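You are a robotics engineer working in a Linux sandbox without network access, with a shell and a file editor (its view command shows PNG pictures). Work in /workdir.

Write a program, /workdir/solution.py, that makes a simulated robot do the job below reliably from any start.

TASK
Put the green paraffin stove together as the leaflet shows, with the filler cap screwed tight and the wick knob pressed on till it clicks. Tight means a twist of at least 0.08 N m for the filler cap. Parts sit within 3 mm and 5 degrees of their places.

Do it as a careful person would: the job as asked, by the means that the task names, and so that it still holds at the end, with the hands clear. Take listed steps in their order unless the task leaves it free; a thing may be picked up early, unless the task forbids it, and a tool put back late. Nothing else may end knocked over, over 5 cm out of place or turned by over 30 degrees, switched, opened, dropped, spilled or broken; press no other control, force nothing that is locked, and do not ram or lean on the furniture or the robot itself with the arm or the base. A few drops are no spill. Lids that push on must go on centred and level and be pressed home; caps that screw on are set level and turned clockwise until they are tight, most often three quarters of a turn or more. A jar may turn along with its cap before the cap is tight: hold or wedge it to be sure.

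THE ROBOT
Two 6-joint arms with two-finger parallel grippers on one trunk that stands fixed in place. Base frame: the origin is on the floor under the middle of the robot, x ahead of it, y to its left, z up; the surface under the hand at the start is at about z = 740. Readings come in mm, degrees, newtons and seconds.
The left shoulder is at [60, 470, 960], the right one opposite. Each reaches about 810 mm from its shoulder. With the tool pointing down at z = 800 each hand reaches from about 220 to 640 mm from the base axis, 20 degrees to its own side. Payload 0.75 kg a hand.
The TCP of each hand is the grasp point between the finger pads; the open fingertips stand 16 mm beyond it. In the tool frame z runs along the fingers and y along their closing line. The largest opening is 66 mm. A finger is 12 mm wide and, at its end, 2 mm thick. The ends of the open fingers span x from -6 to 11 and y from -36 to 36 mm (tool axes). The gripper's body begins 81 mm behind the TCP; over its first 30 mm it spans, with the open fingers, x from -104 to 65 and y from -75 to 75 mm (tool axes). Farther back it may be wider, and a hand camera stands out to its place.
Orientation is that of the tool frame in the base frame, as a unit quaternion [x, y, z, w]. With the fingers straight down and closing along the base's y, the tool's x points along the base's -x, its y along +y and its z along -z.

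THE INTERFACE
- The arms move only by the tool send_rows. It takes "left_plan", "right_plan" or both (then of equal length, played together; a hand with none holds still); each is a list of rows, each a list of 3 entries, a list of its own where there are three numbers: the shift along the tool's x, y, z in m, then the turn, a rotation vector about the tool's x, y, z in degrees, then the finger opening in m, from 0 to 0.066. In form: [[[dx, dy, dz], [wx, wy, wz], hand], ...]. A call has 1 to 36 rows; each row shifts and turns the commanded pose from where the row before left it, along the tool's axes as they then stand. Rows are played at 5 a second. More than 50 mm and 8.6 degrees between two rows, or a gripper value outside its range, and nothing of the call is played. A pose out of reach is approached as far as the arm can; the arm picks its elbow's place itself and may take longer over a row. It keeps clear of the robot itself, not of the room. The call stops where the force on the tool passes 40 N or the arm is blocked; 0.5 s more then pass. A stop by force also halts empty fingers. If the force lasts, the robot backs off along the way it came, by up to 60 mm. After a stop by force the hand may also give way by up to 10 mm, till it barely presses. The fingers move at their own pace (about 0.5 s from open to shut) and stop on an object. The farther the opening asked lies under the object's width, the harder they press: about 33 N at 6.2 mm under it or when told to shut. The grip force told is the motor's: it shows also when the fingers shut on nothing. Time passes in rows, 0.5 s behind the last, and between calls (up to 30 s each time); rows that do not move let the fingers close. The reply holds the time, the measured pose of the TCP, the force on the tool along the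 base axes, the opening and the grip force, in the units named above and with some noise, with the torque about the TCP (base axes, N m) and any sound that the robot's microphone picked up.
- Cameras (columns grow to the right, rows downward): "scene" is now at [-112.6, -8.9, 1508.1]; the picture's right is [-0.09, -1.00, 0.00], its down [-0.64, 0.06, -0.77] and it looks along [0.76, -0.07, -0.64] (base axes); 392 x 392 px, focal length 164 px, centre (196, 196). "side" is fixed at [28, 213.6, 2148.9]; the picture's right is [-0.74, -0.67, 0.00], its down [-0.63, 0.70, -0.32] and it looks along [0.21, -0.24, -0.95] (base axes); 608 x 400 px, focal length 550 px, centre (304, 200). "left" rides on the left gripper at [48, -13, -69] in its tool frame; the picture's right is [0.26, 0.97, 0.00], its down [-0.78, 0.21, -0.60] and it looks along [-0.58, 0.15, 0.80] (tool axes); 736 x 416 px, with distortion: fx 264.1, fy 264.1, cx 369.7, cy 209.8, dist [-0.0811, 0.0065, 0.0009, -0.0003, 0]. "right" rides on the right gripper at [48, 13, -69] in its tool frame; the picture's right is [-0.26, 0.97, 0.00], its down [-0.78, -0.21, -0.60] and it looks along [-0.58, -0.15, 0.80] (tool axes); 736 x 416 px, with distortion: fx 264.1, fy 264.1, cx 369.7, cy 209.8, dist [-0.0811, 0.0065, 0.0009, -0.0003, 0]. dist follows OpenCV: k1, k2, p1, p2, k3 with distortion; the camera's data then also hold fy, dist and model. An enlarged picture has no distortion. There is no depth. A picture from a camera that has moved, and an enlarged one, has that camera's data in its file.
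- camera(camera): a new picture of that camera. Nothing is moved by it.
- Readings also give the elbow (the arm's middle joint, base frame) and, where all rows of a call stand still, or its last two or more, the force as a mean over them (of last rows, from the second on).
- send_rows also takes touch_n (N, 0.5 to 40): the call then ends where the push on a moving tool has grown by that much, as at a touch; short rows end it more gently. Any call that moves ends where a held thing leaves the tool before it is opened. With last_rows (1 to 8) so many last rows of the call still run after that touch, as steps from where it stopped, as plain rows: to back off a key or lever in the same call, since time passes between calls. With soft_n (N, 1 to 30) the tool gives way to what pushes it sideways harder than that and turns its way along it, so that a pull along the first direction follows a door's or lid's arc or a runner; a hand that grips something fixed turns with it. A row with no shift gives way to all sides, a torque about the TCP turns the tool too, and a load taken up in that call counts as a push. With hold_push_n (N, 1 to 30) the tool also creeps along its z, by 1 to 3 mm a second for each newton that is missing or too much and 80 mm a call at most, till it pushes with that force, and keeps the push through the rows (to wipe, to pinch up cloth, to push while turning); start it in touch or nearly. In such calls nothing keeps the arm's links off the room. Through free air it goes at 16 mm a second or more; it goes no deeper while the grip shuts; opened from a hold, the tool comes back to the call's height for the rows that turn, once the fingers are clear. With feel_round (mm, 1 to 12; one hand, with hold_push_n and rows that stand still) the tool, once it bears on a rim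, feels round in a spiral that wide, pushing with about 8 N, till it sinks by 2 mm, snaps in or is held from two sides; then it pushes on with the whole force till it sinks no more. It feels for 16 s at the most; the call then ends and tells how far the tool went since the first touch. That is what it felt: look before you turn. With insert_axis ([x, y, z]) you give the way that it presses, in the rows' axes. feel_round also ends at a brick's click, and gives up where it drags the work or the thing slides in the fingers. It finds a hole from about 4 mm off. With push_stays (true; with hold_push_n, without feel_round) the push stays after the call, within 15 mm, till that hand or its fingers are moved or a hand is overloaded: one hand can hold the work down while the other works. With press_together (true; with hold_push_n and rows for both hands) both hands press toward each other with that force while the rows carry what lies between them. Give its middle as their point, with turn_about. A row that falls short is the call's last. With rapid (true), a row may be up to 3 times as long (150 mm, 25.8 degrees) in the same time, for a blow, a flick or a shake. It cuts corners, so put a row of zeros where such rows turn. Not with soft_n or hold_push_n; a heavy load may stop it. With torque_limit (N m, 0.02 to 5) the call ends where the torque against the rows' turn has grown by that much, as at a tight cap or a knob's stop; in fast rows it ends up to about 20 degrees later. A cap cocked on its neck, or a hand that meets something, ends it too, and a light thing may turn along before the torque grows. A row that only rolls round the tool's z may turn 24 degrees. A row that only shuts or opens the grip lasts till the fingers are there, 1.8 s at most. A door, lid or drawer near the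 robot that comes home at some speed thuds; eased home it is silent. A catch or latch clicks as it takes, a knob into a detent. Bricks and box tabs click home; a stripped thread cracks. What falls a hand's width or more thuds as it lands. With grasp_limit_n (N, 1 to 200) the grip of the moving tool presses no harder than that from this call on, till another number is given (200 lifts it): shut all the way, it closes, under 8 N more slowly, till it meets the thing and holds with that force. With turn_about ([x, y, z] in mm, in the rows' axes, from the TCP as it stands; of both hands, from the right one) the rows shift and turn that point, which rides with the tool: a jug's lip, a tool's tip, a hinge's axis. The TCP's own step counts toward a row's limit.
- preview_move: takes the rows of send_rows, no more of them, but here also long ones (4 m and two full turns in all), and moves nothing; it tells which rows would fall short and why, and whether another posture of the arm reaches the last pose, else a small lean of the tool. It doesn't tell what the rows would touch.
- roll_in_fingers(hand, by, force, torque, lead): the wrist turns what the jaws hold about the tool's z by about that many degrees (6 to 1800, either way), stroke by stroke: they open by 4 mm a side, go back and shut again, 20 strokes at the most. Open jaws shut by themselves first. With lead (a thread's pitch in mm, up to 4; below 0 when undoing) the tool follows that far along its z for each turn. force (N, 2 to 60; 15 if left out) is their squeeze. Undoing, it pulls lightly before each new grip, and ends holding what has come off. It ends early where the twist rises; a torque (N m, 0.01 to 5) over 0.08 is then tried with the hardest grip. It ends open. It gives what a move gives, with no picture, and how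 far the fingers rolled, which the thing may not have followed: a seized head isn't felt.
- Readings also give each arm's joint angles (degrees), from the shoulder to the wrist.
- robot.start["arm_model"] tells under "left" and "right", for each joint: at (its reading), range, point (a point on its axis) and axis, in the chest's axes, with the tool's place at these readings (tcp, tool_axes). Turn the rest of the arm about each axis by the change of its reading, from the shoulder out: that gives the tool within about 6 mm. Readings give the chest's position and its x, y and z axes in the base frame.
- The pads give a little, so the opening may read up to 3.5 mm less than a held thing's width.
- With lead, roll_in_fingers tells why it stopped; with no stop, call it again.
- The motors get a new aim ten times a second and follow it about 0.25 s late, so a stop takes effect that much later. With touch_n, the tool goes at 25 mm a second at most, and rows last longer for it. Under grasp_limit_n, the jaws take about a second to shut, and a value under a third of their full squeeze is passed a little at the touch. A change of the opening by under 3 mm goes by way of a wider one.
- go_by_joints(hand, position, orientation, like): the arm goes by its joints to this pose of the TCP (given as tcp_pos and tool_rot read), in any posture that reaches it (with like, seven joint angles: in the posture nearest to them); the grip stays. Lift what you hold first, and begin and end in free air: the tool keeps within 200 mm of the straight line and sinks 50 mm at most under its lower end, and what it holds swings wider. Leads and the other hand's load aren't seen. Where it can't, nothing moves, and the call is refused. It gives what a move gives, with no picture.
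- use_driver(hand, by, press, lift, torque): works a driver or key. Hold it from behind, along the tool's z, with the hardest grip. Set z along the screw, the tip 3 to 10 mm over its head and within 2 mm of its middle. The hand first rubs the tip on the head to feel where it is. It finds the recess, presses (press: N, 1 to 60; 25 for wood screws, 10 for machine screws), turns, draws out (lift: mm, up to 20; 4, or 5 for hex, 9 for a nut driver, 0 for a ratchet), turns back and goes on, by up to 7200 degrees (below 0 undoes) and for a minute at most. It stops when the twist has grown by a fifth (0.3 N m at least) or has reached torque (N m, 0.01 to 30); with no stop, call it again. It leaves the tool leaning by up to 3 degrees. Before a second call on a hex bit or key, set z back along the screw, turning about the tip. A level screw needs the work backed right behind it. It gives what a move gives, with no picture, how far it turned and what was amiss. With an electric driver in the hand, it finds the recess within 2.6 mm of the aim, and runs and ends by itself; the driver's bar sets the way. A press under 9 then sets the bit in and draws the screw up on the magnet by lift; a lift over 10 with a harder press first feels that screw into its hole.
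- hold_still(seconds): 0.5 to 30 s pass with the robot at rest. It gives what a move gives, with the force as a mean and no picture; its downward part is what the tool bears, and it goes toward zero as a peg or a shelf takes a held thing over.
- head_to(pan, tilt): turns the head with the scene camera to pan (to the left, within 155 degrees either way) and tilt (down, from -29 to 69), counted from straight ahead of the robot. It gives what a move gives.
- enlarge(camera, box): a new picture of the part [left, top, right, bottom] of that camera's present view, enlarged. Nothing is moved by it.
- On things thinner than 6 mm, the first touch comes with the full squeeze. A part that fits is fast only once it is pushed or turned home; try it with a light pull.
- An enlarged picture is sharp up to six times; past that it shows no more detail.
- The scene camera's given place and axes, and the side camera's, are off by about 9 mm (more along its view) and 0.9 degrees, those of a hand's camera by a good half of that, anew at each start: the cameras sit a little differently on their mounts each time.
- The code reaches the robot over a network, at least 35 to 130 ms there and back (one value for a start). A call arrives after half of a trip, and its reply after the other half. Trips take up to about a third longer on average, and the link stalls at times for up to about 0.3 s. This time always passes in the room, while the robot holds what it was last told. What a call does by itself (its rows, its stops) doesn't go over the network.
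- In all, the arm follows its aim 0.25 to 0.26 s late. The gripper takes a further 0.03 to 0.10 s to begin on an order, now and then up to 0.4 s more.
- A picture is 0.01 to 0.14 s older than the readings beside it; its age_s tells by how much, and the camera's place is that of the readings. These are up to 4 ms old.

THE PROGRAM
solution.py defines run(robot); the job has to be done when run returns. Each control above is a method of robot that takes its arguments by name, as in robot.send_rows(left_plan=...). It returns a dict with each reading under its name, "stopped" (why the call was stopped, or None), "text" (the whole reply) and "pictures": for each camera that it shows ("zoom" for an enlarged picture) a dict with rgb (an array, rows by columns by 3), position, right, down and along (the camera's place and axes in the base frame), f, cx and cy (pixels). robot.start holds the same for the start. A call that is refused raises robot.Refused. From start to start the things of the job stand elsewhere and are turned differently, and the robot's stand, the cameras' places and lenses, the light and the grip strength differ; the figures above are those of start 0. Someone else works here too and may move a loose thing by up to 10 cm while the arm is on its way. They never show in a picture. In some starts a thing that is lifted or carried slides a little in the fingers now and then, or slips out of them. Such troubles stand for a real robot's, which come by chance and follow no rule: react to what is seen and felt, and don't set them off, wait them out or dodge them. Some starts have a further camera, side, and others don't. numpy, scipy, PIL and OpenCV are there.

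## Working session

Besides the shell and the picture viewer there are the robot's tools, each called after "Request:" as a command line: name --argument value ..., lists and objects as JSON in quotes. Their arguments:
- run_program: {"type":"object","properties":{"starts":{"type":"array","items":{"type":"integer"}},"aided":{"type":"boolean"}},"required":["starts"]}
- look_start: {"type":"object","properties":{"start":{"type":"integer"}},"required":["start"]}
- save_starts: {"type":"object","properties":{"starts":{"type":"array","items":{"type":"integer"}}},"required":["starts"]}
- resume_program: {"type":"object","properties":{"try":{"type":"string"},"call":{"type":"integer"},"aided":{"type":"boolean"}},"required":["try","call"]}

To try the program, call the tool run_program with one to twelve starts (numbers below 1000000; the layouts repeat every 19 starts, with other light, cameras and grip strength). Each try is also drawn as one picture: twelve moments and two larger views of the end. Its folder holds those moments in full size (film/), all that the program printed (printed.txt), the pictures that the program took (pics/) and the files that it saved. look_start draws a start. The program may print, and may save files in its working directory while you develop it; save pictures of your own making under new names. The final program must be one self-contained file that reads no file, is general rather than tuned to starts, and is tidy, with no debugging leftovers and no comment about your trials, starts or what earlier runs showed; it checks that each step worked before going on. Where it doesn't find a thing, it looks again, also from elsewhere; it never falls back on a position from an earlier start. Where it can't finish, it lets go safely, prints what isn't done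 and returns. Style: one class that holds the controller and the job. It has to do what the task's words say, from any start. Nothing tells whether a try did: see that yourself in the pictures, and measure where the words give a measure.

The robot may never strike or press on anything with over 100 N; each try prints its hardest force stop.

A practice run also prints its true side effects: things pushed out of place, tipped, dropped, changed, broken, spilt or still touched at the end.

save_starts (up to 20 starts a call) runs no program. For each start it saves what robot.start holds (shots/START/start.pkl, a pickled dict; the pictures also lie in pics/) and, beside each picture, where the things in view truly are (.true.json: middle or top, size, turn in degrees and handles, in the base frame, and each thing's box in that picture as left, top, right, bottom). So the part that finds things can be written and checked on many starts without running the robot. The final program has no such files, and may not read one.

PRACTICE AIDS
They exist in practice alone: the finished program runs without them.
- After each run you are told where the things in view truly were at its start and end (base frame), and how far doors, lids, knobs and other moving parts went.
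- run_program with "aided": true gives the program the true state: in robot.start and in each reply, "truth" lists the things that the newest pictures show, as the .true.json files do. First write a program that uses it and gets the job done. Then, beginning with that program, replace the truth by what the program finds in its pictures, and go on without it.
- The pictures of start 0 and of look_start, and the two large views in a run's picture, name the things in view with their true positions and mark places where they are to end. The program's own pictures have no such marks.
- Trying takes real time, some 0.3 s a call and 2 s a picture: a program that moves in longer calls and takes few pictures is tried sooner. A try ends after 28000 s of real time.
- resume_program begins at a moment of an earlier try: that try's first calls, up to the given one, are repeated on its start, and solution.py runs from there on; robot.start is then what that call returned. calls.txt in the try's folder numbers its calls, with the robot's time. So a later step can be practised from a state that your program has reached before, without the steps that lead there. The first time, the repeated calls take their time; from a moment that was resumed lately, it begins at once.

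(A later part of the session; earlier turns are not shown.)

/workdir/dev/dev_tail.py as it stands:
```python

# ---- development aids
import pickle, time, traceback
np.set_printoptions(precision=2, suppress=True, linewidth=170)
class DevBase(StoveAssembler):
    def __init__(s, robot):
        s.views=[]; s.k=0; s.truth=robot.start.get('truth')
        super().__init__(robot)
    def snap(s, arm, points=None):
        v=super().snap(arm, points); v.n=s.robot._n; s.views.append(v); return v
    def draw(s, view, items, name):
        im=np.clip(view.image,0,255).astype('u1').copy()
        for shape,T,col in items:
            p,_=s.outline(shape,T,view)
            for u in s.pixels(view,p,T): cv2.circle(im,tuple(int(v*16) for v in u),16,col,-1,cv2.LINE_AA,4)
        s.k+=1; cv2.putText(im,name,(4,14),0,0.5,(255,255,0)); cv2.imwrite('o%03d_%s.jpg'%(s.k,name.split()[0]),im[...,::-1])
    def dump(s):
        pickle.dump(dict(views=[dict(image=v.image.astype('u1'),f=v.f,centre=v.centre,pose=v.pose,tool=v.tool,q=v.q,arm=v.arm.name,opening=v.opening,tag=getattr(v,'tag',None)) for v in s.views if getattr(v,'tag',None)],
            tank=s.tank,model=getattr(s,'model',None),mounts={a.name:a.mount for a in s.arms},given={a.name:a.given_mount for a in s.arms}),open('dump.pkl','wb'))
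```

```bash
cd /workdir; ls; ls src dev runs; wc -l src/* dev/*.py; cat dev/mk.sh
```

```text
dev
pics
runs
shots
solution.py
src
start0
tmp
dev:
base.py
cal1.py
cal2.py
dev_tail.py
e1.py
fitlib.py
kin.py
mk.sh
mont.py
mv.py
plot.py
tank1.py
tank2.py
tank3.py
tankfit.py

runs:
002_start3
003_start3
004_start3
005_start0
005_start1
005_start12
006_start3
007_start3
008_start3

src:
00_head.py
10_const.py
15_shapes.py
20_arm.py
30_see.py
40_cal.py
50_plan.py
   92 src/00_head.py
   27 src/10_const.py
   21 src/15_shapes.py
  156 src/20_arm.py
  172 src/30_see.py
  124 src/40_cal.py
   13 src/50_plan.py
   60 dev/base.py
  102 dev/cal1.py
  125 dev/cal2.py
   19 dev/dev_tail.py
   29 dev/e1.py
   26 dev/fitlib.py
   22 dev/kin.py
   13 dev/mont.py
   15 dev/mv.py
   14 dev/plot.py
   30 dev/tank1.py
   44 dev/tank2.py
   46 dev/tank3.py
   62 dev/tankfit.py
 1212 total
#!/bin/bash
cd /workdir; cat src/[0-8]*.py dev/dev_tail.py "$@" > solution.py; python3 -c "import ast;ast.parse(open('solution.py').read())"
```

```bash
cd /workdir; cat src/00_head.py src/10_const.py src/15_shapes.py src/20_arm.py
```

```text
"""Assembles the paraffin wick stove in the order of its leaflet.

Lengths are in mm and angles in degrees; poses are 4 x 4 matrices in the base frame.
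The arms first calibrate themselves on the tank.  Each part is then found with a hand
camera, measured again in the fingers, lowered onto its seat and looked at once more.
"""
from types import SimpleNamespace as Record

import cv2
import numpy as np

UP = np.array([0.0, 0.0, 1.0])


def turn(axis, angle):
    """Rotation about the x, y or z axis (0, 1, 2)."""
    c, s = np.cos(np.radians(angle)), np.sin(np.radians(angle))
    i, j = (axis + 1) % 3, (axis + 2) % 3
    R = np.eye(3)
    R[i, i], R[j, j], R[j, i], R[i, j] = c, c, s, -s
    return R


def from_rotvec(w):
    return cv2.Rodrigues(np.radians(np.array(w, float)))[0]


def to_rotvec(R):
    w = np.array([R[2, 1] - R[1, 2], R[0, 2] - R[2, 0], R[1, 0] - R[0, 1]]) / 2
    sine = np.linalg.norm(w)
    return np.degrees(w * np.arctan2(sine, (np.trace(R) - 1) / 2) / max(sine, 1e-12))


def from_quaternion(q):
    v, w = np.array(q[:3], float), q[3]
    return from_rotvec(unit(v) * 2 * np.degrees(np.arctan2(np.linalg.norm(v), w)))


def unit(v):
    return v / np.maximum(np.linalg.norm(v, axis=-1, keepdims=True), 1e-12)


def angle_between(a, b):
    return np.degrees(np.arctan2(np.linalg.norm(np.cross(a, b)), np.dot(a, b)))


def swing(a, b):
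    """The smallest rotation that takes direction a to direction b."""
    return from_rotvec(unit(np.cross(a, b)) * angle_between(a, b))


def pose(R=None, p=(0, 0, 0)):
    T = np.eye(4)
    T[:3, 3] = p
    if R is not None:
        T[:3, :3] = R
    return T


def inverse(T):
    return pose(T[:3, :3].T, -T[:3, :3].T @ T[:3, 3])


def apply(T, points):
    return np.asarray(points, float) @ T[:3, :3].T + T[:3, 3]


def nudge(d):
    """Pose from a shift and a rotation vector."""
    return pose(from_rotvec(d[3:]), d[:3])


def difference(A, B):
    """The nudge that takes A to B, in A's axes."""
    D = inverse(A) @ B
    return np.r_[D[:3, 3], to_rotvec(D[:3, :3])]


def lifted(T, height):
    return pose(p=UP * height) @ T


def ring(count, phase=0.0):
    a = np.radians(phase) + np.arange(count) * 2 * np.pi / count
    return np.c_[np.cos(a), np.sin(a), np.zeros(count)]


def tube(radius, low, high, bore=0.0, at=(0.0, 0.0), edges="ts"):
    """An upright cylinder; edges names those to look for: top, inner top, bottom, sides."""
    return Record(radius=radius, low=low, high=high, bore=bore, at=np.r_[at, 0.0], edges=edges)


# The arm: link lengths, usable joint ranges, and how far each joint rests behind its
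# command after turning forward (first row) or backward (second row).
SHOULDER, UPPER_ARM, FOREARM, WRIST = (60.0, 470.0, 960.0), (59.55, 0.0, 300.0), 300.0, 200.0
TOOL_AXES = np.array([[0.0, 0, 1], [0, 1, 0], [-1, 0, 0]])
TOOL_DOWN = np.diag([-1.0, 1, -1])
JOINT_LOW = np.array([-60.0, -70, 24, -110, 16, -168])
JOINT_HIGH = np.array([110.0, 66, 150, 110, 112, 168])
JOINT_LAG = np.array([[-0.2, -0.6, -0.45, -0.3, -0.35, -0.3], [0.2, 1.4, 0.45, 0.3, 0.35, 0.3]])
PARKED = np.array([5.0, -25, 105, 0, 95, 5])
FULL_OPENING = 66.0

# The tank, from the middle of its foot; x points from the filler neck to the far socket.
NECK, SPINDLE = (-81.6, 1.3), (41.5, -71.9)
SOCKETS = [tuple(72.0 * e[:2]) for e in ring(3)]
TANK = [tube(104.0, 0, 54, edges="t"), tube(96.0, 54, 60, edges=""),
        tube(52.0, 60, 66, edges="t"), tube(45.0, 66, 74, edges="t"),
        tube(25.5, 74, 81, 22.5, edges="ti"),
        tube(11.5, 60, 74, 9.1, NECK, "ti"),
        tube(8.1, 60, 66, 0, SPINDLE, "t"), tube(3.0, 66, 80, 0, SPINDLE, "")]
TANK += [tube(10.5, 60, 88, 7.3, at, "ti") for at in SOCKETS]
BOARD_THICKNESS = 12.0


class Trouble(Exception):
    """A step that can't be done or didn't work."""


def solid(tubes, pivot, lines=()):
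    return Record(tubes=tubes, pivot=UP * pivot, lines=[np.array(line, float) for line in lines])


TANK_SHAPE = solid(TANK, 70)

# A finger as half spaces (normal, offset), in the tool's axes from its inner face.
FINGER_FACES = np.array([[0, 0, 1, 17.0], [0, -1, 0, 0.3], [0, 1, 0.36, 9.0], [0, 1, 0, 23.0],
                         [1, 0, 0.26, 13.5], [-1, 0, 0.36, 10.5], [0, 0, -1, 72.0]])


def block(x, y, z, step=9.0):
    axes = [np.linspace(a, b, int((b - a) / step) + 2) for a, b in (x, y, z)]
    grid = np.stack(np.meshgrid(*axes), -1).reshape(-1, 3)
    return grid[np.any((grid == grid.min(0)) | (grid == grid.max(0)), axis=1)]


HAND_POINTS = np.concatenate([block((-20, 20), (-76, 76), (-102, -70), 13), block((20, 63), (-24, 24), (-96, -70), 13),
                              block((-112, -55), (-26, 26), (-135, -92), 18), block((-38, 32), (-32, 32), (-215, -102), 24)])


class StoveAssembler:
    def __init__(self, robot):
        self.robot = robot
        self.reply = robot.start
        self.random = np.random.default_rng(0)
        self.arms = [self.make_arm("left", -1), self.make_arm("right", 1)]
        self.tank = None
        self.parts = []

    # ------------------------------------------------------------------ kinematics

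    def make_arm(self, name, side):
        start = self.robot.start
        model = start["arm_model"][name]
        tool = pose(np.array(model["tool_axes"]).T, start[name + "_tcp_pos"])
        tool[:3, :3] = from_rotvec(to_rotvec(tool[:3, :3] @ TOOL_DOWN)) @ TOOL_DOWN
        mount = inverse(tool) @ self.given_pose(start["pictures"][name])
        arm = Record(name=name, side=side, opening=FULL_OPENING, lens=start["pictures"][name],
                     shoulder=np.array(SHOULDER) * [1, -side, 1], given_mount=mount, mount=mount,
                     offsets=np.zeros(6), base=np.eye(4), held=None, grip=None)
        arm.command = self.joints(arm)
        return arm

    @staticmethod
    def given_pose(picture):
        u, _, vt = np.linalg.svd(np.array([picture[k] for k in ("right", "down", "along")]).T)
        return pose(u @ vt, picture["position"])

    @staticmethod
    def forward(arm, q):
        """Tool pose of the ideal arm."""
        R = turn(2, arm.side * q[0]) @ turn(1, q[1])
        elbow = arm.shoulder + R @ UPPER_ARM
        R = R @ turn(1, q[2] - 90)
        wrist = elbow + R[:, 0] * FOREARM
        R = R @ turn(0, arm.side * q[3]) @ turn(1, q[4]) @ turn(0, arm.side * q[5])
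        return pose(R @ TOOL_AXES, wrist + R[:, 0] * WRIST)

    @staticmethod
    def backward(arm, T):
        """Joint angles of the ideal arm, elbow up; None beyond its reach."""
        w = T[:3, 3] - WRIST * T[:3, 2] - arm.shoulder
        span, upper = np.linalg.norm(w), np.linalg.norm(UPPER_ARM)
        if not 50 < span < upper + FOREARM:
            return None
        crook = np.arctan2(UPPER_ARM[0], UPPER_ARM[2])
        at_shoulder = np.arccos((upper ** 2 + span ** 2 - FOREARM ** 2) / (2 * upper * span))
        at_elbow = np.arccos((upper ** 2 + FOREARM ** 2 - span ** 2) / (2 * upper * FOREARM))
        q = np.degrees([np.arctan2(w[1], w[0]),
                        np.arctan2(np.hypot(w[0], w[1]), w[2]) - at_shoulder - crook,
                        np.pi - at_elbow + crook])
        M = (turn(2, q[0]) @ turn(1, q[1] + q[2] - 90)).T @ T[:3, :3] @ TOOL_AXES.T
        wrist = np.degrees([np.arctan2(M[1, 0], -M[2, 0]), np.arccos(np.clip(M[0, 0], -1, 1)),
                            np.arctan2(M[0, 1], M[0, 2])])
        return np.r_[q, wrist] * [arm.side, 1, 1, arm.side, 1, arm.side]

    def joints(self, arm):
        """The joint readings, refined by the finer reading of the tool's pose."""
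        q = np.delete(np.array(self.reply[arm.name + "_joint angles"], float), 2)
        R = self.forward(arm, q)[:3, :3]
        R = R @ from_rotvec(to_rotvec(R.T @ from_quaternion(self.reply[arm.name + "_tool_rot"])) / 2)
        fine = self.backward(arm, pose(R, self.reply[arm.name + "_tcp_pos"]))
        return fine if fine is not None and np.abs(fine - q).max() < 2 else q

    def tool(self, arm, q=None):
        """Where the tool truly is at these joint readings."""
        return arm.base @ self.forward(arm, (self.joints(arm) if q is None else q) + arm.offsets)

    def solve(self, arm, T, margin=0.0):
        """Joint readings that truly put the tool at T; None if out of the usable range."""
        q = self.backward(arm, inverse(arm.base) @ T)
        if q is None:
            return None
        q = q - arm.offsets
        return q if np.all(q > JOINT_LOW + margin) and np.all(q < JOINT_HIGH - margin) else None

    # ---------------------------------------------------------------------- motion

    def play(self, arm, commands, rest=1, **options):
        """Sends the arm through these joint commands; returns why it stopped, if it did."""
        poses = [self.forward(arm, q) for q in [arm.command] + list(commands)]
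        steps = []
        for A, B in zip(poses, poses[1:]):
            d = difference(A, B)
            count = int(max(np.linalg.norm(d[:3]) / 48, np.linalg.norm(d[3:]) / 8.4)) + 1
            steps += [(from_rotvec(d[3:] * k / count).T @ d[:3] / count, d[3:] / count)
                      for k in range(count)]
        steps += [(np.zeros(3), np.zeros(3))] * rest
        rows = [[(shift / 1000).tolist(), w.tolist(), arm.opening / 1000] for shift, w in steps]
        for first in range(0, len(rows), 36):
            self.reply = self.robot.send_rows(**{arm.name + "_plan": rows[first:first + 36]}, **options)
            if self.reply["stopped"]:
                arm.command = self.joints(arm)
                return self.reply["stopped"]
        if len(commands):
            arm.command = commands[-1]
        return None

    def follow(self, arm, path, rest=1, **options):
        """Moves along a path of joint readings, leading each joint through its friction."""
        last = self.joints(arm)
        lag = np.clip(last - arm.command, *JOINT_LAG)
        commands = []
        for q in path:
            share = np.clip(np.abs(q - last) / 0.3, 0, 1)
            lag = lag + share * (np.where(q > last, *JOINT_LAG) - lag)
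            commands.append(q - lag)
            last = q
        return self.play(arm, commands, rest, **options)

    def sweep(self, arm, corners, pace=30.0):
        """Path that runs straight in joint space from corner to corner."""
        path = []
        for a, b in zip(corners, corners[1:]):
            d = difference(self.forward(arm, a), self.forward(arm, b))
            count = int(max(np.linalg.norm(d[:3]), 4.5 * np.linalg.norm(d[3:]),
                            4.5 * np.abs(b - a).max()) / pace) + 1
            path += [a + (b - a) * k / count for k in range(1, count + 1)]
        return path

    def line(self, arm, A, B, pace=15.0):
        """Path on which the tool goes straight from A to B; None if it leaves the reach."""
        w, shift = to_rotvec(B[:3, :3] @ A[:3, :3].T), B[:3, 3] - A[:3, 3]
        count = int(max(np.linalg.norm(shift), 3 * np.linalg.norm(w)) / pace) + 1
        path = [self.solve(arm, pose(from_rotvec(w * s) @ A[:3, :3], A[:3, 3] + shift * s), -5)
                for s in np.arange(1, count + 1) / count]
        return None if any(q is None for q in path) else path

    def anchor(self, arm):
        """Makes the robot's commanded pose known again, by commanding it outright."""
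        arm.command = self.joints(arm)
        T = self.forward(arm, arm.command)
        w = to_rotvec(T[:3, :3] @ TOOL_DOWN)
        half = np.radians(np.linalg.norm(w)) / 2
        (x, y, z), s = unit(w) * np.sin(half), np.cos(half)
        self.reply = self.robot.go_by_joints(
            hand=arm.name, position=T[:3, 3].tolist(), orientation=[-z, s, x, -y],
            like=np.insert(arm.command, 2, 0.0).tolist())

    def set_fingers(self, arm, opening, **options):
        """Opens or shuts the fingers; returns the width that they came to."""
        arm.opening = float(np.clip(opening, 0, FULL_OPENING))
        self.play(arm, [], rest=3, **options)
        return self.reply[arm.name + "_gripper_width"]

    def step_to(self, arm, T):
        """One closed-loop step towards a tool pose close by."""
        goal, q = self.solve(arm, T, -6), self.joints(arm)
        if goal is None:
            raise Trouble("a pose is out of the %s arm's reach" % arm.name)
        error, lag = goal - q, q - arm.command
        needed = 0.7 * np.where(error > 0, *JOINT_LAG)
        short = np.where(error > 0, lag > needed, lag < needed)
        lag = lag + short * np.clip(np.abs(error) / 0.15, 0, 1) * (needed - lag)
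        return self.play(arm, [goal - lag], rest=0)
```

```bash
cd /workdir; cat src/30_see.py src/40_cal.py src/50_plan.py
```

```text
    # -------------------------------------------------------------------- pictures

    def snap(self, arm, points=None):
        """Picture of the hand camera, enlarged on these points or showing all it can."""
        height, width = arm.lens["rgb"].shape[:2]
        low, high = np.zeros(2), np.array([width, height], float)
        if points is not None:
            c = apply(inverse(self.tool(arm) @ arm.mount), points)
            x = np.clip(c[:, :2] / np.maximum(c[:, 2:], 5), -1.6, 1.6)
            r2 = (x ** 2).sum(1, keepdims=True)
            k1, k2 = arm.lens.get("dist", (0, 0))[:2]
            u = x * (1 + k1 * r2 + k2 * r2 ** 2) * arm.lens["f"] + [arm.lens["cx"], arm.lens["cy"]]
            u = np.clip(u, low, high)
            half = high / 2 * np.clip((np.ptp(u, axis=0) / high).max(), 1 / 5, 1)
            middle = np.clip((u.min(0) + u.max(0)) / 2, half, high - half)
            low, high = middle - half, middle + half
        shot = self.robot.enlarge(camera=arm.name, box=[int(round(v)) for v in np.r_[low, high]])
        view = self.prepare(shot["pictures"]["zoom"])
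        view.arm, view.opening = arm, self.reply[arm.name + "_gripper_width"]
        view.q = self.backward(arm, view.pose @ inverse(arm.given_mount))
        if view.q is None:
            view.q = self.joints(arm)
        view.tool = self.tool(arm, view.q)
        view.pose = view.tool @ arm.mount
        return view

    def prepare(self, picture):
        image = cv2.GaussianBlur(np.asarray(picture["rgb"], np.float32), (0, 0), 0.8)
        green = (image[..., 1] - image[..., 0]) / (image.sum(2) + 40)
        return Record(image=image, green=green, f=picture["f"], pose=self.given_pose(picture),
                      centre=np.array([picture["cx"], picture["cy"]]) - 0.5,
                      size=np.array(image.shape[1::-1]), arm=None, edge_maps=None)

    @staticmethod
    def pixels(view, points, T=None):
        """Where points (given in frame T) show in a view."""
        c = apply(inverse(view.pose) if T is None else inverse(view.pose) @ T, points)
        return c[..., :2] / np.maximum(c[..., 2:], 1.0) * view.f + view.centre

    @staticmethod
    def inside(view, u, margin=3):
        return np.all((u > margin) & (u < view.size - 1 - margin), axis=-1)

    @staticmethod
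    def sample(image, u):
        u = np.asarray(u, np.float32)
        flat = u.reshape(-1, u.shape[-2], 2)
        values = cv2.remap(image, flat, None, cv2.INTER_LINEAR, borderMode=cv2.BORDER_REPLICATE)
        return values.reshape(u.shape[:-1] + image.shape[2:])

    # ---------------------------------------------------------- outlines and fitting

    @staticmethod
    def behind_tubes(points, eye, tubes):
        """Which points these tubes hide from the eye (all in the tubes' frame)."""
        hidden = np.zeros(len(points), bool)
        ray = eye - points
        rise = np.where(np.abs(ray[:, 2]) < 1e-6, 1e-6, ray[:, 2])
        flat = np.maximum((ray[:, :2] ** 2).sum(1), 1e-9)
        for t in tubes:
            ends = np.sort([(t.low + 0.05 - points[:, 2]) / rise, (t.high - 0.05 - points[:, 2]) / rise], 0)
            first, last = np.maximum(ends[0], 0), np.minimum(ends[1], 1)
            start = points[:, :2] - t.at[:2]
            nearest = np.clip(-(start * ray[:, :2]).sum(1) / flat, first, last)
            r = [np.linalg.norm(start + s[:, None] * ray[:, :2], axis=1) for s in (nearest, first, last)]
            hidden |= (first < last) & (r[0] < t.radius - 0.1) & (np.maximum(r[1], r[2]) > t.bore + 0.1)
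        return hidden

    @staticmethod
    def behind_fingers(view, points):
        """Which points (base frame) the view's own fingers hide."""
        hidden = np.zeros(len(points), bool)
        if view.arm is None:
            return hidden
        to_tool = inverse(view.tool)
        for side in (-1, 1):
            fold = lambda p: apply(to_tool, p) * [1, side, 1] - [0, view.opening / 2, 0]
            here, there = (fold(p) @ FINGER_FACES[:, :3].T - FINGER_FACES[:, 3]
                           for p in (points, view.pose[:3, 3]))
            cross = here / np.where(np.abs(here - there) < 1e-9, 1e-9, here - there)
            enter = np.where((here > 0) & (there <= 0), cross, 0).max(1)
            leave = np.where((here <= 0) & (there > 0), cross, 1).min(1)
            hidden |= (enter < leave) & ~((here > 0) & (there > 0)).any(1)
        return hidden

    def outline(self, shape, T, view, screens=()):
        """Points and directions, in its own frame, of the edges that a shape at T shows."""
        eye = apply(inverse(T), view.pose[:3, 3])
        points, along = [], []
        for t in shape.tubes:
            for code, r, z in (("t", t.radius, t.high), ("i", t.bore, t.high), ("b", t.radius, t.low)):
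                if code in t.edges:
                    e = ring(int(14 + 7 * np.sqrt(r)))
                    points.append(t.at + r * e + UP * z)
                    along.append(np.cross(UP, e))
            to_eye = (eye - t.at)[:2]
            if "s" in t.edges and np.linalg.norm(to_eye) > 1.2 * t.radius:
                spread = np.degrees(np.arccos(t.radius / np.linalg.norm(to_eye)))
                count = int(3 + (t.high - t.low) / 3.5)
                heights = t.low + (t.high - t.low) * (np.arange(count) + 0.5) / count
                for angle in (-spread, spread):
                    foot = t.at + t.radius * turn(2, angle) @ unit(np.r_[to_eye, 0])
                    points.append(foot + np.outer(heights, UP))
                    along.append(np.tile(UP, (count, 1)))
        for a, b in shape.lines:
            count = int(4 + np.linalg.norm(b - a) / 2.5)
            points.append(a + np.outer((np.arange(count) + 0.5) / count, b - a))
            along.append(np.tile(unit(b - a), (count, 1)))
        points, along = np.concatenate(points), np.concatenate(along)
        world = apply(T, points)
        seen = self.inside(view, self.pixels(view, world)) & ~self.behind_tubes(points, eye, shape.tubes)
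        if shape.tubes:
            seen &= ~self.behind_fingers(view, world)
        for other, S in screens:
            seen &= ~self.behind_tubes(apply(inverse(S), world), apply(inverse(S), view.pose[:3, 3]), other.tubes)
        return points[seen], along[seen]

    def normals(self, view, points, along, T):
        u = self.pixels(view, points, T)
        tangent = unit(self.pixels(view, points + 0.1 * along, T) - u)
        return u, np.c_[tangent[:, 1], -tangent[:, 0]]

    def find_edges(self, view, u, normal, reach):
        """Offsets and strengths of the four clearest edges on each normal."""
        s = np.arange(-int(2 * reach) - 3, int(2 * reach) + 4) / 2
        tangent = np.c_[-normal[:, 1], normal[:, 0]]
        left, middle, right = (self.sample(view.image, (u + o * tangent)[:, None] + s[:, None] * normal[:, None])
                               for o in (-1.5, 0, 1.5))
        mean = (left + middle + right) / 3
        across = np.linalg.norm(mean[:, 4:] - mean[:, :-4], axis=2)
        sideways = np.linalg.norm(right - left, axis=2)[:, 3:-3] / 1.5
        a, b, c = across[:, :-2], across[:, 1:-1], across[:, 2:]
        strength = np.where((b >= a) & (b > c), np.maximum(b - 1.2 * sideways - 2, 0), 0)
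        offset = s[3:-3] + 0.25 * (a - c) / np.minimum(a - 2 * b + c, -1e-6)
        best = np.argsort(-strength, axis=1)[:, :4]
        return np.take_along_axis(offset, best, 1), np.take_along_axis(strength, best, 1)

    def refine(self, shape, T, views, prior, spread, reaches=(2.0, 1.2, 0.7, 0.5), screens=()):
        """Pulls a shape's pose onto the edges in the views; spread is the doubt about the prior."""
        stiffness = np.diag(1 / np.square(spread)) if np.ndim(spread) == 1 else np.linalg.inv(spread)
        pivot = pose(p=shape.pivot)
        fit = Record(pose=T, support=0.0, count=0, information=np.zeros((6, 6)))
        for reach in reaches:
            blocks = []
            for view in views:
                points, along = self.outline(shape, fit.pose, view, screens)
                if len(points) < 8:
                    continue
                u, normal = self.normals(view, points, along, fit.pose)
                scale = view.f / np.linalg.norm(apply(fit.pose, points) - view.pose[:3, 3], axis=1)
                window = np.maximum(reach * scale, 1.8)
                offset, strength = self.find_edges(view, u, normal, window.max())
                J = np.stack([((self.pixels(view, points - shape.pivot, fit.pose @ pivot @ nudge(e)) - u)
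                               * normal).sum(1) / 0.01 for e in 0.01 * np.eye(6)], 1)
                blocks.append((J, offset, strength / (strength + 12), window, 0.45 + 0.1 * scale))
            if not blocks:
                break
            J, offset, clarity, window, noise = (np.concatenate(b) for b in zip(*blocks))
            strayed, d = difference(prior @ pivot, fit.pose @ pivot), np.zeros(6)
            for share in (0.6, 0.45, 0.3, 0.25, 0.2):
                miss = offset - (J @ d)[:, None]
                weight = clarity / (1 + (miss / np.maximum(share * window, noise)[:, None]) ** 2) ** 2
                pick = weight.argmax(1)[:, None]
                weight, found = (np.take_along_axis(v, pick, 1)[:, 0] for v in (weight, offset))
                weighted = J.T * (weight / (2 * noise) ** 2)
                fit.information = weighted @ J
                d = np.linalg.solve(fit.information + stiffness, weighted @ found - stiffness @ strayed)
            fit.pose = fit.pose @ pivot @ nudge(d) @ inverse(pivot)
            on_edge = (np.abs(offset - (J @ d)[:, None]) < 1.5 * noise[:, None]) * np.minimum(2.5 * clarity, 1)
            fit.support, fit.count = on_edge.max(1).mean(), len(J)
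        return fit

    # ----------------------------------------------------------------- calibration

    def ortho(self, view, image, height, corner, shape, step):
        """A picture laid onto a level plane, and the mask of what it covers."""
        x, y = np.meshgrid(*(corner[k] + step * np.arange(shape[k]) for k in (0, 1)), indexing="ij")
        points = np.dstack([x, y, np.full(x.shape, height)])
        u = self.pixels(view, points)
        return self.sample(image, u), self.inside(view, u), points

    def spot_tank(self, view, floor, around, reach):
        """Rough place of the tank, a green disc with a bare middle, and how well it matches."""
        step, half = 4.0, 31
        size = int(reach / step) + half
        corner = np.array(around[:2]) - step * size
        green, covered, _ = self.ortho(view, view.green, floor + 62, corner, (2 * size + 1,) * 2, step)
        r = step * np.hypot(*np.mgrid[-half:half + 1, -half:half + 1])
        zones = [(r < 46, -0.4), ((r > 60) & (r < 98), 0.5), ((r > 110) & (r < 122), -0.1)]
        template = sum(weight * zone / zone.sum() for zone, weight in zones).astype(np.float32)
        greenness = (np.clip((green - 0.015) / 0.02, -1, 1) * covered).astype(np.float32)
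        score = cv2.matchTemplate(greenness, template, cv2.TM_CCORR)
        peak = np.unravel_index(score.argmax(), score.shape)
        return np.r_[corner + step * (np.array(peak) + half), floor], score.max()

    def find_tank(self):
        """Finds the tank roughly with the head camera, turning the head if need be."""
        floor = 740.0 + BOARD_THICKNESS
        for pan, tilt in ((5, 52), (35, 50), (-30, 50), (0, 35)):
            self.reply = self.robot.head_to(pan=pan, tilt=tilt)
            size = self.robot.start["pictures"]["scene"]["rgb"].shape[0]
            shot = self.robot.enlarge(camera="scene", box=[size // 4] * 2 + [3 * size // 4] * 2)
            place, score = self.spot_tank(self.prepare(shot["pictures"]["zoom"]), floor, (480, 0), 520)
            if score > 0.55:
                self.tank = pose(p=place)
                return
        raise Trouble("the tank isn't to be seen")

    def aim(self, arm, target, R, distance):
        """Tool pose of orientation R whose camera sees the target between the fingertips."""
        sight = R @ arm.mount[:3, :3] @ unit(np.array([0.05, -0.27, 1]) * [-arm.side, 1, 1])
        return pose(R, target - distance * sight - R @ arm.mount[:3, 3]), sight

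    def calibration_postures(self, arm, count):
        """Postures, as unlike each other as may be, that look at the tank from safely above."""
        target, found = apply(self.tank, [0, 0, 65]), []
        for _ in range(6000):
            heading, lean, roll = self.random.uniform([-180, 0, -180], [180, 50, 180])
            R = turn(2, heading) @ turn(1, lean) @ turn(2, roll) @ TOOL_DOWN
            distance = self.random.uniform(190, 420)
            T, sight = self.aim(arm, target, R, distance)
            q = self.solve(arm, T, 6)
            if q is not None and sight[2] < -0.55 and self.clearance(arm, T, cautious=True) > 35:
                found.append((distance, q))
        if len(found) < count:
            raise Trouble("the %s hand can't get a look at the tank" % arm.name)
        found = np.array([q for _, q in sorted(found, key=lambda f: f[0])[:max(len(found) // 2, count)]])
        scaled = found * [1.5, 1, 0.7, 1, 0.8, 0.3]
        chosen = [np.abs(found[:, 3:6:2]).sum(1).argmin()]
        while len(chosen) < count:
            chosen.append(np.linalg.norm(scaled[:, None] - scaled[chosen], axis=2).min(1).argmax())
        return sorted(found[chosen], key=lambda q: q[5])

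    def sight_tank(self, arm, doubt):
        """Fits the tank in a new picture, however far off the arm's model still is."""
        edge = apply(self.tank, np.r_[ring(12) * (108 + doubt) + UP * 50, ring(12) * 85 + UP * 90])
        view = self.snap(arm, edge)
        place, score = self.spot_tank(view, self.tank[2, 3], self.tank[:3, 3], 90)
        start, fits = pose(self.tank[:3, :3], place), []
        for yaw in (0, -7, 7, -14, 14) + tuple(range(20, 345, 8)):
            T = start @ pose(turn(2, yaw))
            fits.append(self.refine(TANK_SHAPE, T, [view], T, [20, 20, 20, 6, 6, 6],
                                    (9, 7, 5, 4, 3, 2, 1.5, 1, 0.6, 0.5)))
            if fits[-1].support > 0.75 or score < 0.3:
                break
        return view, max(fits, key=lambda fit: fit.support)

    def calibrate(self):
        """Finds the joints' true zeros, the cameras' true mounts and the tank's pose."""
        self.sightings, self.rough_tank, self.model = [], self.tank, np.zeros(40)
        for arm in self.arms:
            good = 0
            for q in self.calibration_postures(arm, 11):
                self.travel(arm, q, cautious=True)
                view, fit = self.sight_tank(arm, 45 if good < 3 else 12)
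                if fit.support > 0.62 and fit.count > 200:
                    good += 1
                    self.add_sighting(view, fit, TANK_SHAPE)
            if good < 5:
                raise Trouble("the %s hand camera can't make out the tank" % arm.name)
            self.travel(arm, PARKED, cautious=True)

    def add_sighting(self, view, fit, shape):
        pivot = pose(p=shape.pivot)
        doubt = np.linalg.inv(fit.information + 1e-4 * np.eye(6)) + np.diag(np.square([0.25] * 3 + [0.08] * 3))
        self.sightings.append(Record(arm=view.arm, q=view.q, shape=shape, pivot=pivot,
                                     seen=inverse(view.pose) @ fit.pose @ pivot,
                                     whiten=np.linalg.inv(np.linalg.cholesky(doubt))))
        self.adjust()

    def set_model(self, x):
        self.tank = self.rough_tank @ pose(turn(2, x[3]), x[:3])
        for arm, v in zip(self.arms, x[4:].reshape(2, 18)):
            arm.offsets, arm.mount = v[:6], arm.given_mount @ nudge(v[6:12])
            arm.base = pose(p=arm.shoulder) @ nudge(v[12:]) @ pose(p=-arm.shoulder)

    def misfits(self, x):
        self.set_model(x)
        return np.array([s.whiten @ difference(
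            (self.tool(s.arm, s.q) if s.shape is TANK_SHAPE else np.eye(4)) @ s.arm.mount @ s.seen,
            (self.tank if s.shape is TANK_SHAPE else np.eye(4)) @ s.pivot) for s in self.sightings])

    def adjust(self):
        """Robust least squares of the model over all sightings."""
        per_arm = [1.5, 1.0, 1.2, 3, 2.5, 3] + [4, 4, 6, 1.2, 1.2, 1.2] + [1.5, 1.5, 1.5, 0.15, 0.15, 0.1]
        stiffness = np.diag(1 / np.square([40, 40, 10, 8] + 2 * per_arm))
        x = self.model
        for step in range(5):
            r = self.misfits(x)
            if step in (0, 2):
                J = np.stack([(self.misfits(x + e) - r).ravel() / 0.01 for e in 0.01 * np.eye(40)], 1)
            weight = np.repeat(1 / (1 + (r ** 2).sum(1) / 16) if step > 1 else np.ones(len(r)), 6)
            x = x - np.linalg.solve((J.T * weight) @ J + stiffness, (J.T * weight) @ r.ravel() + stiffness @ x)
        self.model = x
        self.set_model(x)

    def clearance(self, arm, T, cautious=False):
        p = apply(inverse(self.tank) @ T, np.r_[HAND_POINTS[::3], [[0, 35, 16], [0, -35, 16]]])
        return min(p[:, 2].min() - 115, (205 + 0.4 * p[:, 2] - p[:, 0]).min())

    def travel(self, arm, goal, cautious=False):
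        q = self.joints(arm)
        for up in (0, 4, 8, 12, 16, 20):
            d = np.array([0, -up, 0, 0, 0, 0])
            path = self.sweep(arm, [q, q + d, goal + d, goal])
            if self.tank is None or min(self.clearance(arm, self.tool(arm, p)) for p in path) > 30:
                break
        self.follow(arm, path, rest=2)
```

```bash
cd /workdir; cat dev/dev_tail.py dev/e1.py; cat dev/mont.py
```

```text
# ---- development aids
import pickle, time, traceback
np.set_printoptions(precision=2, suppress=True, linewidth=170)
class DevBase(StoveAssembler):
    def __init__(s, robot):
        s.views=[]; s.k=0; s.truth=robot.start.get('truth')
        super().__init__(robot)
    def snap(s, arm, points=None):
        v=super().snap(arm, points); v.n=s.robot._n; s.views.append(v); return v
    def draw(s, view, items, name):
        im=np.clip(view.image,0,255).astype('u1').copy()
        for shape,T,col in items:
            p,_=s.outline(shape,T,view)
            for u in s.pixels(view,p,T): cv2.circle(im,tuple(int(v*16) for v in u),16,col,-1,cv2.LINE_AA,4)
        s.k+=1; cv2.putText(im,name,(4,14),0,0.5,(255,255,0)); cv2.imwrite('o%03d_%s.jpg'%(s.k,name.split()[0]),im[...,::-1])
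    def dump(s):
        pickle.dump(dict(views=[dict(image=v.image.astype('u1'),f=v.f,centre=v.centre,pose=v.pose,tool=v.tool,q=v.q,arm=v.arm.name,opening=v.opening,tag=getattr(v,'tag',None)) for v in s.views if getattr(v,'tag',None)],
            tank=s.tank,model=getattr(s,'model',None),mounts={a.name:a.mount for a in s.arms},given={a.name:a.given_mount for a in s.arms}),open('dump.pkl','wb'))
def run(robot):
    s=DevBase(robot); t0=time.time()
    for a in s.arms:
        q=s.joints(a); s.anchor(a); print('anchor',s.joints(a)-q, s.reply['time_s'])
        s.travel(a,PARKED)
    s.find_tank(); print('tank',s.tank[:3,3])
    add=s.add_sighting
    def add2(view,fit,shape):
        print('%.2f/%d'%(fit.support,fit.count),end=' '); add(view,fit,shape)
    s.add_sighting=add2
    s.calibrate(); print('\n',s.model[:4],s.tank[:3,3]); print(s.model[4:].reshape(2,18)); print(np.linalg.norm(s.misfits(s.model),axis=1), time.time()-t0)
    for a in s.arms:
        q=s.solve(a,pose(turn(2,a.side*45)@turn(1,10)@TOOL_DOWN,[s.tank[0,3]-40,-a.side*170,950]))
        s.travel(a,q)
        for g in(30,48,66):
            s.set_fingers(a,g); v=s.snap(a,apply(s.tool(a),block((-12,16),(-48,48),(-15,20)))); v.tag=('finger',g)
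        s.travel(a,PARKED)
    for th in s.truth:
        if th['name'] in('stove tank','stove work board','stove leaflet') or (th['name']=='stove post' and th['centre'][0]>s.tank[0,3]-70): continue
        c=np.array(th['centre']); a=s.arms[0 if c[1]>0 else 1]; hd=np.degrees(np.arctan2(*(c-a.shoulder)[1::-1])); n=0; size=np.array(th['size'])
        for roll,lean in[(0,20),(80,-10),(-80,10),(0,0),(40,10),(-40,10),(0,35)]:
            for dist in(130,160,190,220,260,300):
                T,_=s.aim(a,c,turn(2,hd+roll)@turn(1,-lean)@TOOL_DOWN,dist+size.max()/2); q=s.solve(a,T)
                if q is not None and s.clearance(a,T)>12: break
            else: continue
            s.travel(a,q); v=s.snap(a,c+block(*[(-x/2-5,x/2+5) for x in size],step=500)); v.tag=(th['name'],th['centre'],th['yaw']); n+=1
            if n==3: break
        s.travel(a,PARKED)
    s.dump()
import sys,glob
from PIL import Image, ImageDraw
def mont(fs,cols,out='tmp/a.png',scale=1.0,label=True):
    ims=[Image.open(f).convert('RGB') if isinstance(f,str) else Image.fromarray(f) for f in fs]
    ims=[i.resize((int(i.width*scale),int(i.height*scale)),Image.LANCZOS) for i in ims]
    w=max(i.width for i in ims);h=max(i.height for i in ims)
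    W=Image.new('RGB',(w*cols,h*((len(ims)+cols-1)//cols)))
    for k,i in enumerate(ims):
        if label and isinstance(fs[k],str): ImageDraw.Draw(i).text((2,2),fs[k].split('/')[-1],fill=(255,255,0))
        W.paste(i,((k%cols)*w,(k//cols)*h))
    W.save(out)
if __name__=='__main__':
    mont(sys.argv[3:],int(sys.argv[1]),scale=float(sys.argv[2]))
```

Request:
run_program --starts '[3,0,9]' --aided true

```text
start 3: the program ran to its end; ended at 372 s after 129 calls; force stops 0; side effects: none; picture: runs/009_start3/film.png
truly, at the start (base frame, mm): narrow burner sleeve middle [570.0, 147.0, 791.0], turned 177.0 degrees; wide burner sleeve middle [307.0, 249.0, 789.0], turned 1.0 degrees; flame spreader middle [429.0, -161.0, 764.0], turned 108.0 degrees; heat shield middle [567.0, -140.0, 791.0], turned 171.0 degrees; stove post middle [330.0, -245.0, 808.0], turned -90.0 degrees; stove post middle [385.0, -245.0, 808.0], turned -90.0 degrees; stove post middle [440.0, -245.0, 808.0], turned -90.0 degrees; pot support middle [509.0, 374.0, 763.0], turned -56.0 degrees; filler cap middle [360.0, -129.0, 759.0], turned 96.0 degrees; wick knob middle [521.0, -236.0, 761.0], turned 94.0 degrees; stove tank middle [425.0, 70.0, 796.0], turned -90.0 degrees; stove work board middle [445.0, 70.0, 756.0], turned -90.0 degrees
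truly, at the end (base frame, mm): narrow burner sleeve middle [570.0, 147.0, 791.0], turned 177.0 degrees; wide burner sleeve middle [307.0, 249.0, 789.0], turned 1.0 degrees; flame spreader middle [429.0, -161.0, 764.0], turned 108.0 degrees; heat shield middle [567.0, -140.0, 791.0], turned 171.0 degrees; stove post middle [330.0, -245.0, 808.0], turned -90.0 degrees; stove post middle [385.0, -245.0, 808.0], turned -90.0 degrees; stove post middle [440.0, -245.0, 808.0], turned -90.0 degrees; pot support middle [509.0, 374.0, 763.0], turned -56.0 degrees; filler cap middle [360.0, -129.0, 759.0], turned 96.0 degrees; wick knob middle [521.0, -236.0, 761.0], turned 94.0 degrees
anchor [ 0.02  0.23 -0.01  0.02  0.09 -0.04] 0.8
anchor [-0.03  0.11  0.07  0.04 -0.08 -0.03] 5.6
tank [424.  68. 752.]
0.72/580 0.68/558 0.71/582 0.76/563 0.76/593 0.76/585 0.74/595 0.69/561 0.73/553 0.74/564 0.73/558 0.77/589 0.79/568 0.80/557 0.73/563 0.78/579 0.80/582 0.80/604 0.78/566 0.72/556 0.85/551 0.73/565 
 [ 6.5  -2.11 -0.77 -0.28] [430.5   65.89 751.23]
[[-0.7   0.74  0.14  2.89 -2.11  2.09 -8.23  0.98  4.31 -0.17 -0.19  0.21  0.09 -0.29  1.36  0.02 -0.78  0.  ]
 [ 0.86  0.05 -0.23 -3.56 -0.61  1.44 -0.02  5.5  -1.99  0.22 -0.62 -0.17 -0.1   0.29 -1.34 -0.11  0.15  0.  ]]
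[2.17 2.69 2.81 1.7  0.76 0.97 1.43 1.96 2.47 1.43 2.05 0.84 1.12 1.22 0.97 0.72 0.81 0.92 1.05 0.74 0.87 0.9 ] 258.8063805103302

start 0: the program ran to its end; ended at 366 s after 128 calls; force stops 0; side effects: none; picture: runs/009_start0/film.png
truly, at the start (base frame, mm): narrow burner sleeve middle [353.0, 226.0, 791.0], turned -135.0 degrees; wide burner sleeve middle [344.0, 310.0, 789.0], turned -172.0 degrees; flame spreader middle [573.0, -147.0, 764.0], turned -104.0 degrees; heat shield middle [557.0, -292.0, 791.0], turned 112.0 degrees; stove post middle [330.0, -345.0, 808.0], turned -90.0 degrees; stove post middle [385.0, -345.0, 808.0], turned -90.0 degrees; stove post middle [440.0, -345.0, 808.0], turned -90.0 degrees; pot support middle [527.0, 206.0, 763.0], turned 7.0 degrees; filler cap middle [282.0, -330.0, 759.0], turned -73.0 degrees; wick knob middle [392.0, -376.0, 761.0], turned 85.0 degrees; stove tank middle [425.0, -30.0, 796.0], turned -90.0 degrees; stove work board middle [445.0, -30.0, 756.0], turned -90.0 degrees
truly, at the end (base frame, mm): narrow burner sleeve middle [353.0, 226.0, 791.0], turned -135.0 degrees; wide burner sleeve middle [344.0, 310.0, 789.0], turned -172.0 degrees; flame spreader middle [573.0, -147.0, 764.0], turned -104.0 degrees; heat shield middle [557.0, -292.0, 791.0], turned 112.0 degrees; stove post middle [330.0, -345.0, 808.0], turned -90.0 degrees; stove post middle [385.0, -345.0, 808.0], turned -90.0 degrees; stove post middle [440.0, -345.0, 808.0], turned -90.0 degrees; pot support middle [527.0, 206.0, 763.0], turned 7.0 degrees; filler cap middle [282.0, -330.0, 759.0], turned -73.0 degrees; wick knob middle [392.0, -376.0, 761.0], turned 85.0 degrees
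anchor [ 0.01  0.34  0.08 -0.    0.04  0.01] 0.8
anchor [ 0.01  0.06 -0.01 -0.05  0.03  0.01] 5.9
tank [400. -28. 752.]
0.76/594 0.82/590 0.76/553 0.82/542 0.77/585 0.74/541 0.75/536 0.71/518 0.81/528 0.73/556 0.78/573 0.76/558 0.71/538 0.79/558 0.78/600 0.74/560 0.81/608 0.79/557 0.74/574 0.73/554 
 [20.4  -1.26 -0.28 -0.21] [420.4  -29.26 751.72]
[[ 0.28  0.16  0.46 -0.41  0.19 -1.16 -4.   -1.17  0.96 -0.63 -0.05  0.58 -0.12  1.39  0.2   0.04 -0.44 -0.  ]
 [-1.51  0.25  0.02  3.88  1.97 -3.31 -3.29 -2.19  6.42  0.26  0.3  -0.13  0.1  -1.39 -0.19  0.07 -0.29 -0.01]]
[0.79 0.81 1.38 1.38 0.55 0.45 0.98 1.04 0.7  1.28 0.77 1.18 1.02 1.75 1.66 2.48 1.07 0.97 1.38 2.09] 253.36296725273132

start 9: the program ran to its end; ended at 355 s after 125 calls; force stops 0; side effects: none; picture: runs/009_start9/film.png
truly, at the start (base frame, mm): narrow burner sleeve middle [624.0, 293.0, 791.0], turned -159.0 degrees; wide burner sleeve middle [380.0, 487.0, 789.0], turned 125.0 degrees; flame spreader middle [329.0, -66.0, 764.0], turned -84.0 degrees; heat shield middle [594.0, 40.0, 791.0], turned 178.0 degrees; stove post middle [380.0, -45.0, 808.0], turned -90.0 degrees; stove post middle [435.0, -45.0, 808.0], turned -90.0 degrees; stove post middle [490.0, -45.0, 808.0], turned -90.0 degrees; pot support middle [562.0, 568.0, 763.0], turned 26.0 degrees; filler cap middle [624.0, 219.0, 759.0], turned 110.0 degrees; wick knob middle [330.0, 105.0, 761.0], turned 39.0 degrees; stove tank middle [475.0, 270.0, 796.0], turned -90.0 degrees; stove work board middle [495.0, 270.0, 756.0], turned -90.0 degrees
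truly, at the end (base frame, mm): narrow burner sleeve middle [624.0, 293.0, 791.0], turned -159.0 degrees; wide burner sleeve middle [380.0, 487.0, 789.0], turned 125.0 degrees; flame spreader middle [329.0, -66.0, 764.0], turned -84.0 degrees; heat shield middle [594.0, 40.0, 791.0], turned 178.0 degrees; stove post middle [380.0, -45.0, 808.0], turned -90.0 degrees; stove post middle [435.0, -45.0, 808.0], turned -90.0 degrees; stove post middle [490.0, -45.0, 808.0], turned -90.0 degrees; pot support middle [562.0, 568.0, 763.0], turned 26.0 degrees; filler cap middle [624.0, 219.0, 759.0], turned 110.0 degrees; wick knob middle [330.0, 105.0, 761.0], turned 39.0 degrees; stove tank middle [475.0, 270.0, 796.0], turned -90.0 degrees
anchor [-0.04  0.04 -0.03 -0.02  0.04  0.  ] 0.8
anchor [-0.02  0.12  0.06  0.01  0.   -0.02] 4.4
tank [448. 264. 752.]
0.68/602 0.67/594 0.67/555 0.71/465 0.77/600 0.69/595 0.73/587 0.72/516 0.73/575 0.70/559 0.75/552 0.70/546 0.72/573 0.74/575 0.75/567 0.74/554 0.76/555 0.76/558 0.77/580 0.74/557 0.73/561 
 [29.88 13.02 -0.82  0.48] [477.88 277.02 751.18]
[[ 0.6   0.33 -0.4  -3.34  0.17  0.07  1.02  0.23  7.8  -0.13  0.06 -0.07 -0.08  1.26 -0.51  0.06 -0.1  -0.  ]
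 [-0.38  0.3  -0.46  2.76 -2.14 -0.53  2.85  0.96  0.62  0.19  0.16 -0.26  0.04 -1.28  0.53  0.03  0.01 -0.  ]]
[1.5  1.15 1.23 1.03 1.02 1.46 1.72 1.24 1.35 1.05 1.15 1.2  0.79 1.34 1.33 1.08 1.36 2.91 0.91 1.33 1.39] 257.04476594924927
```

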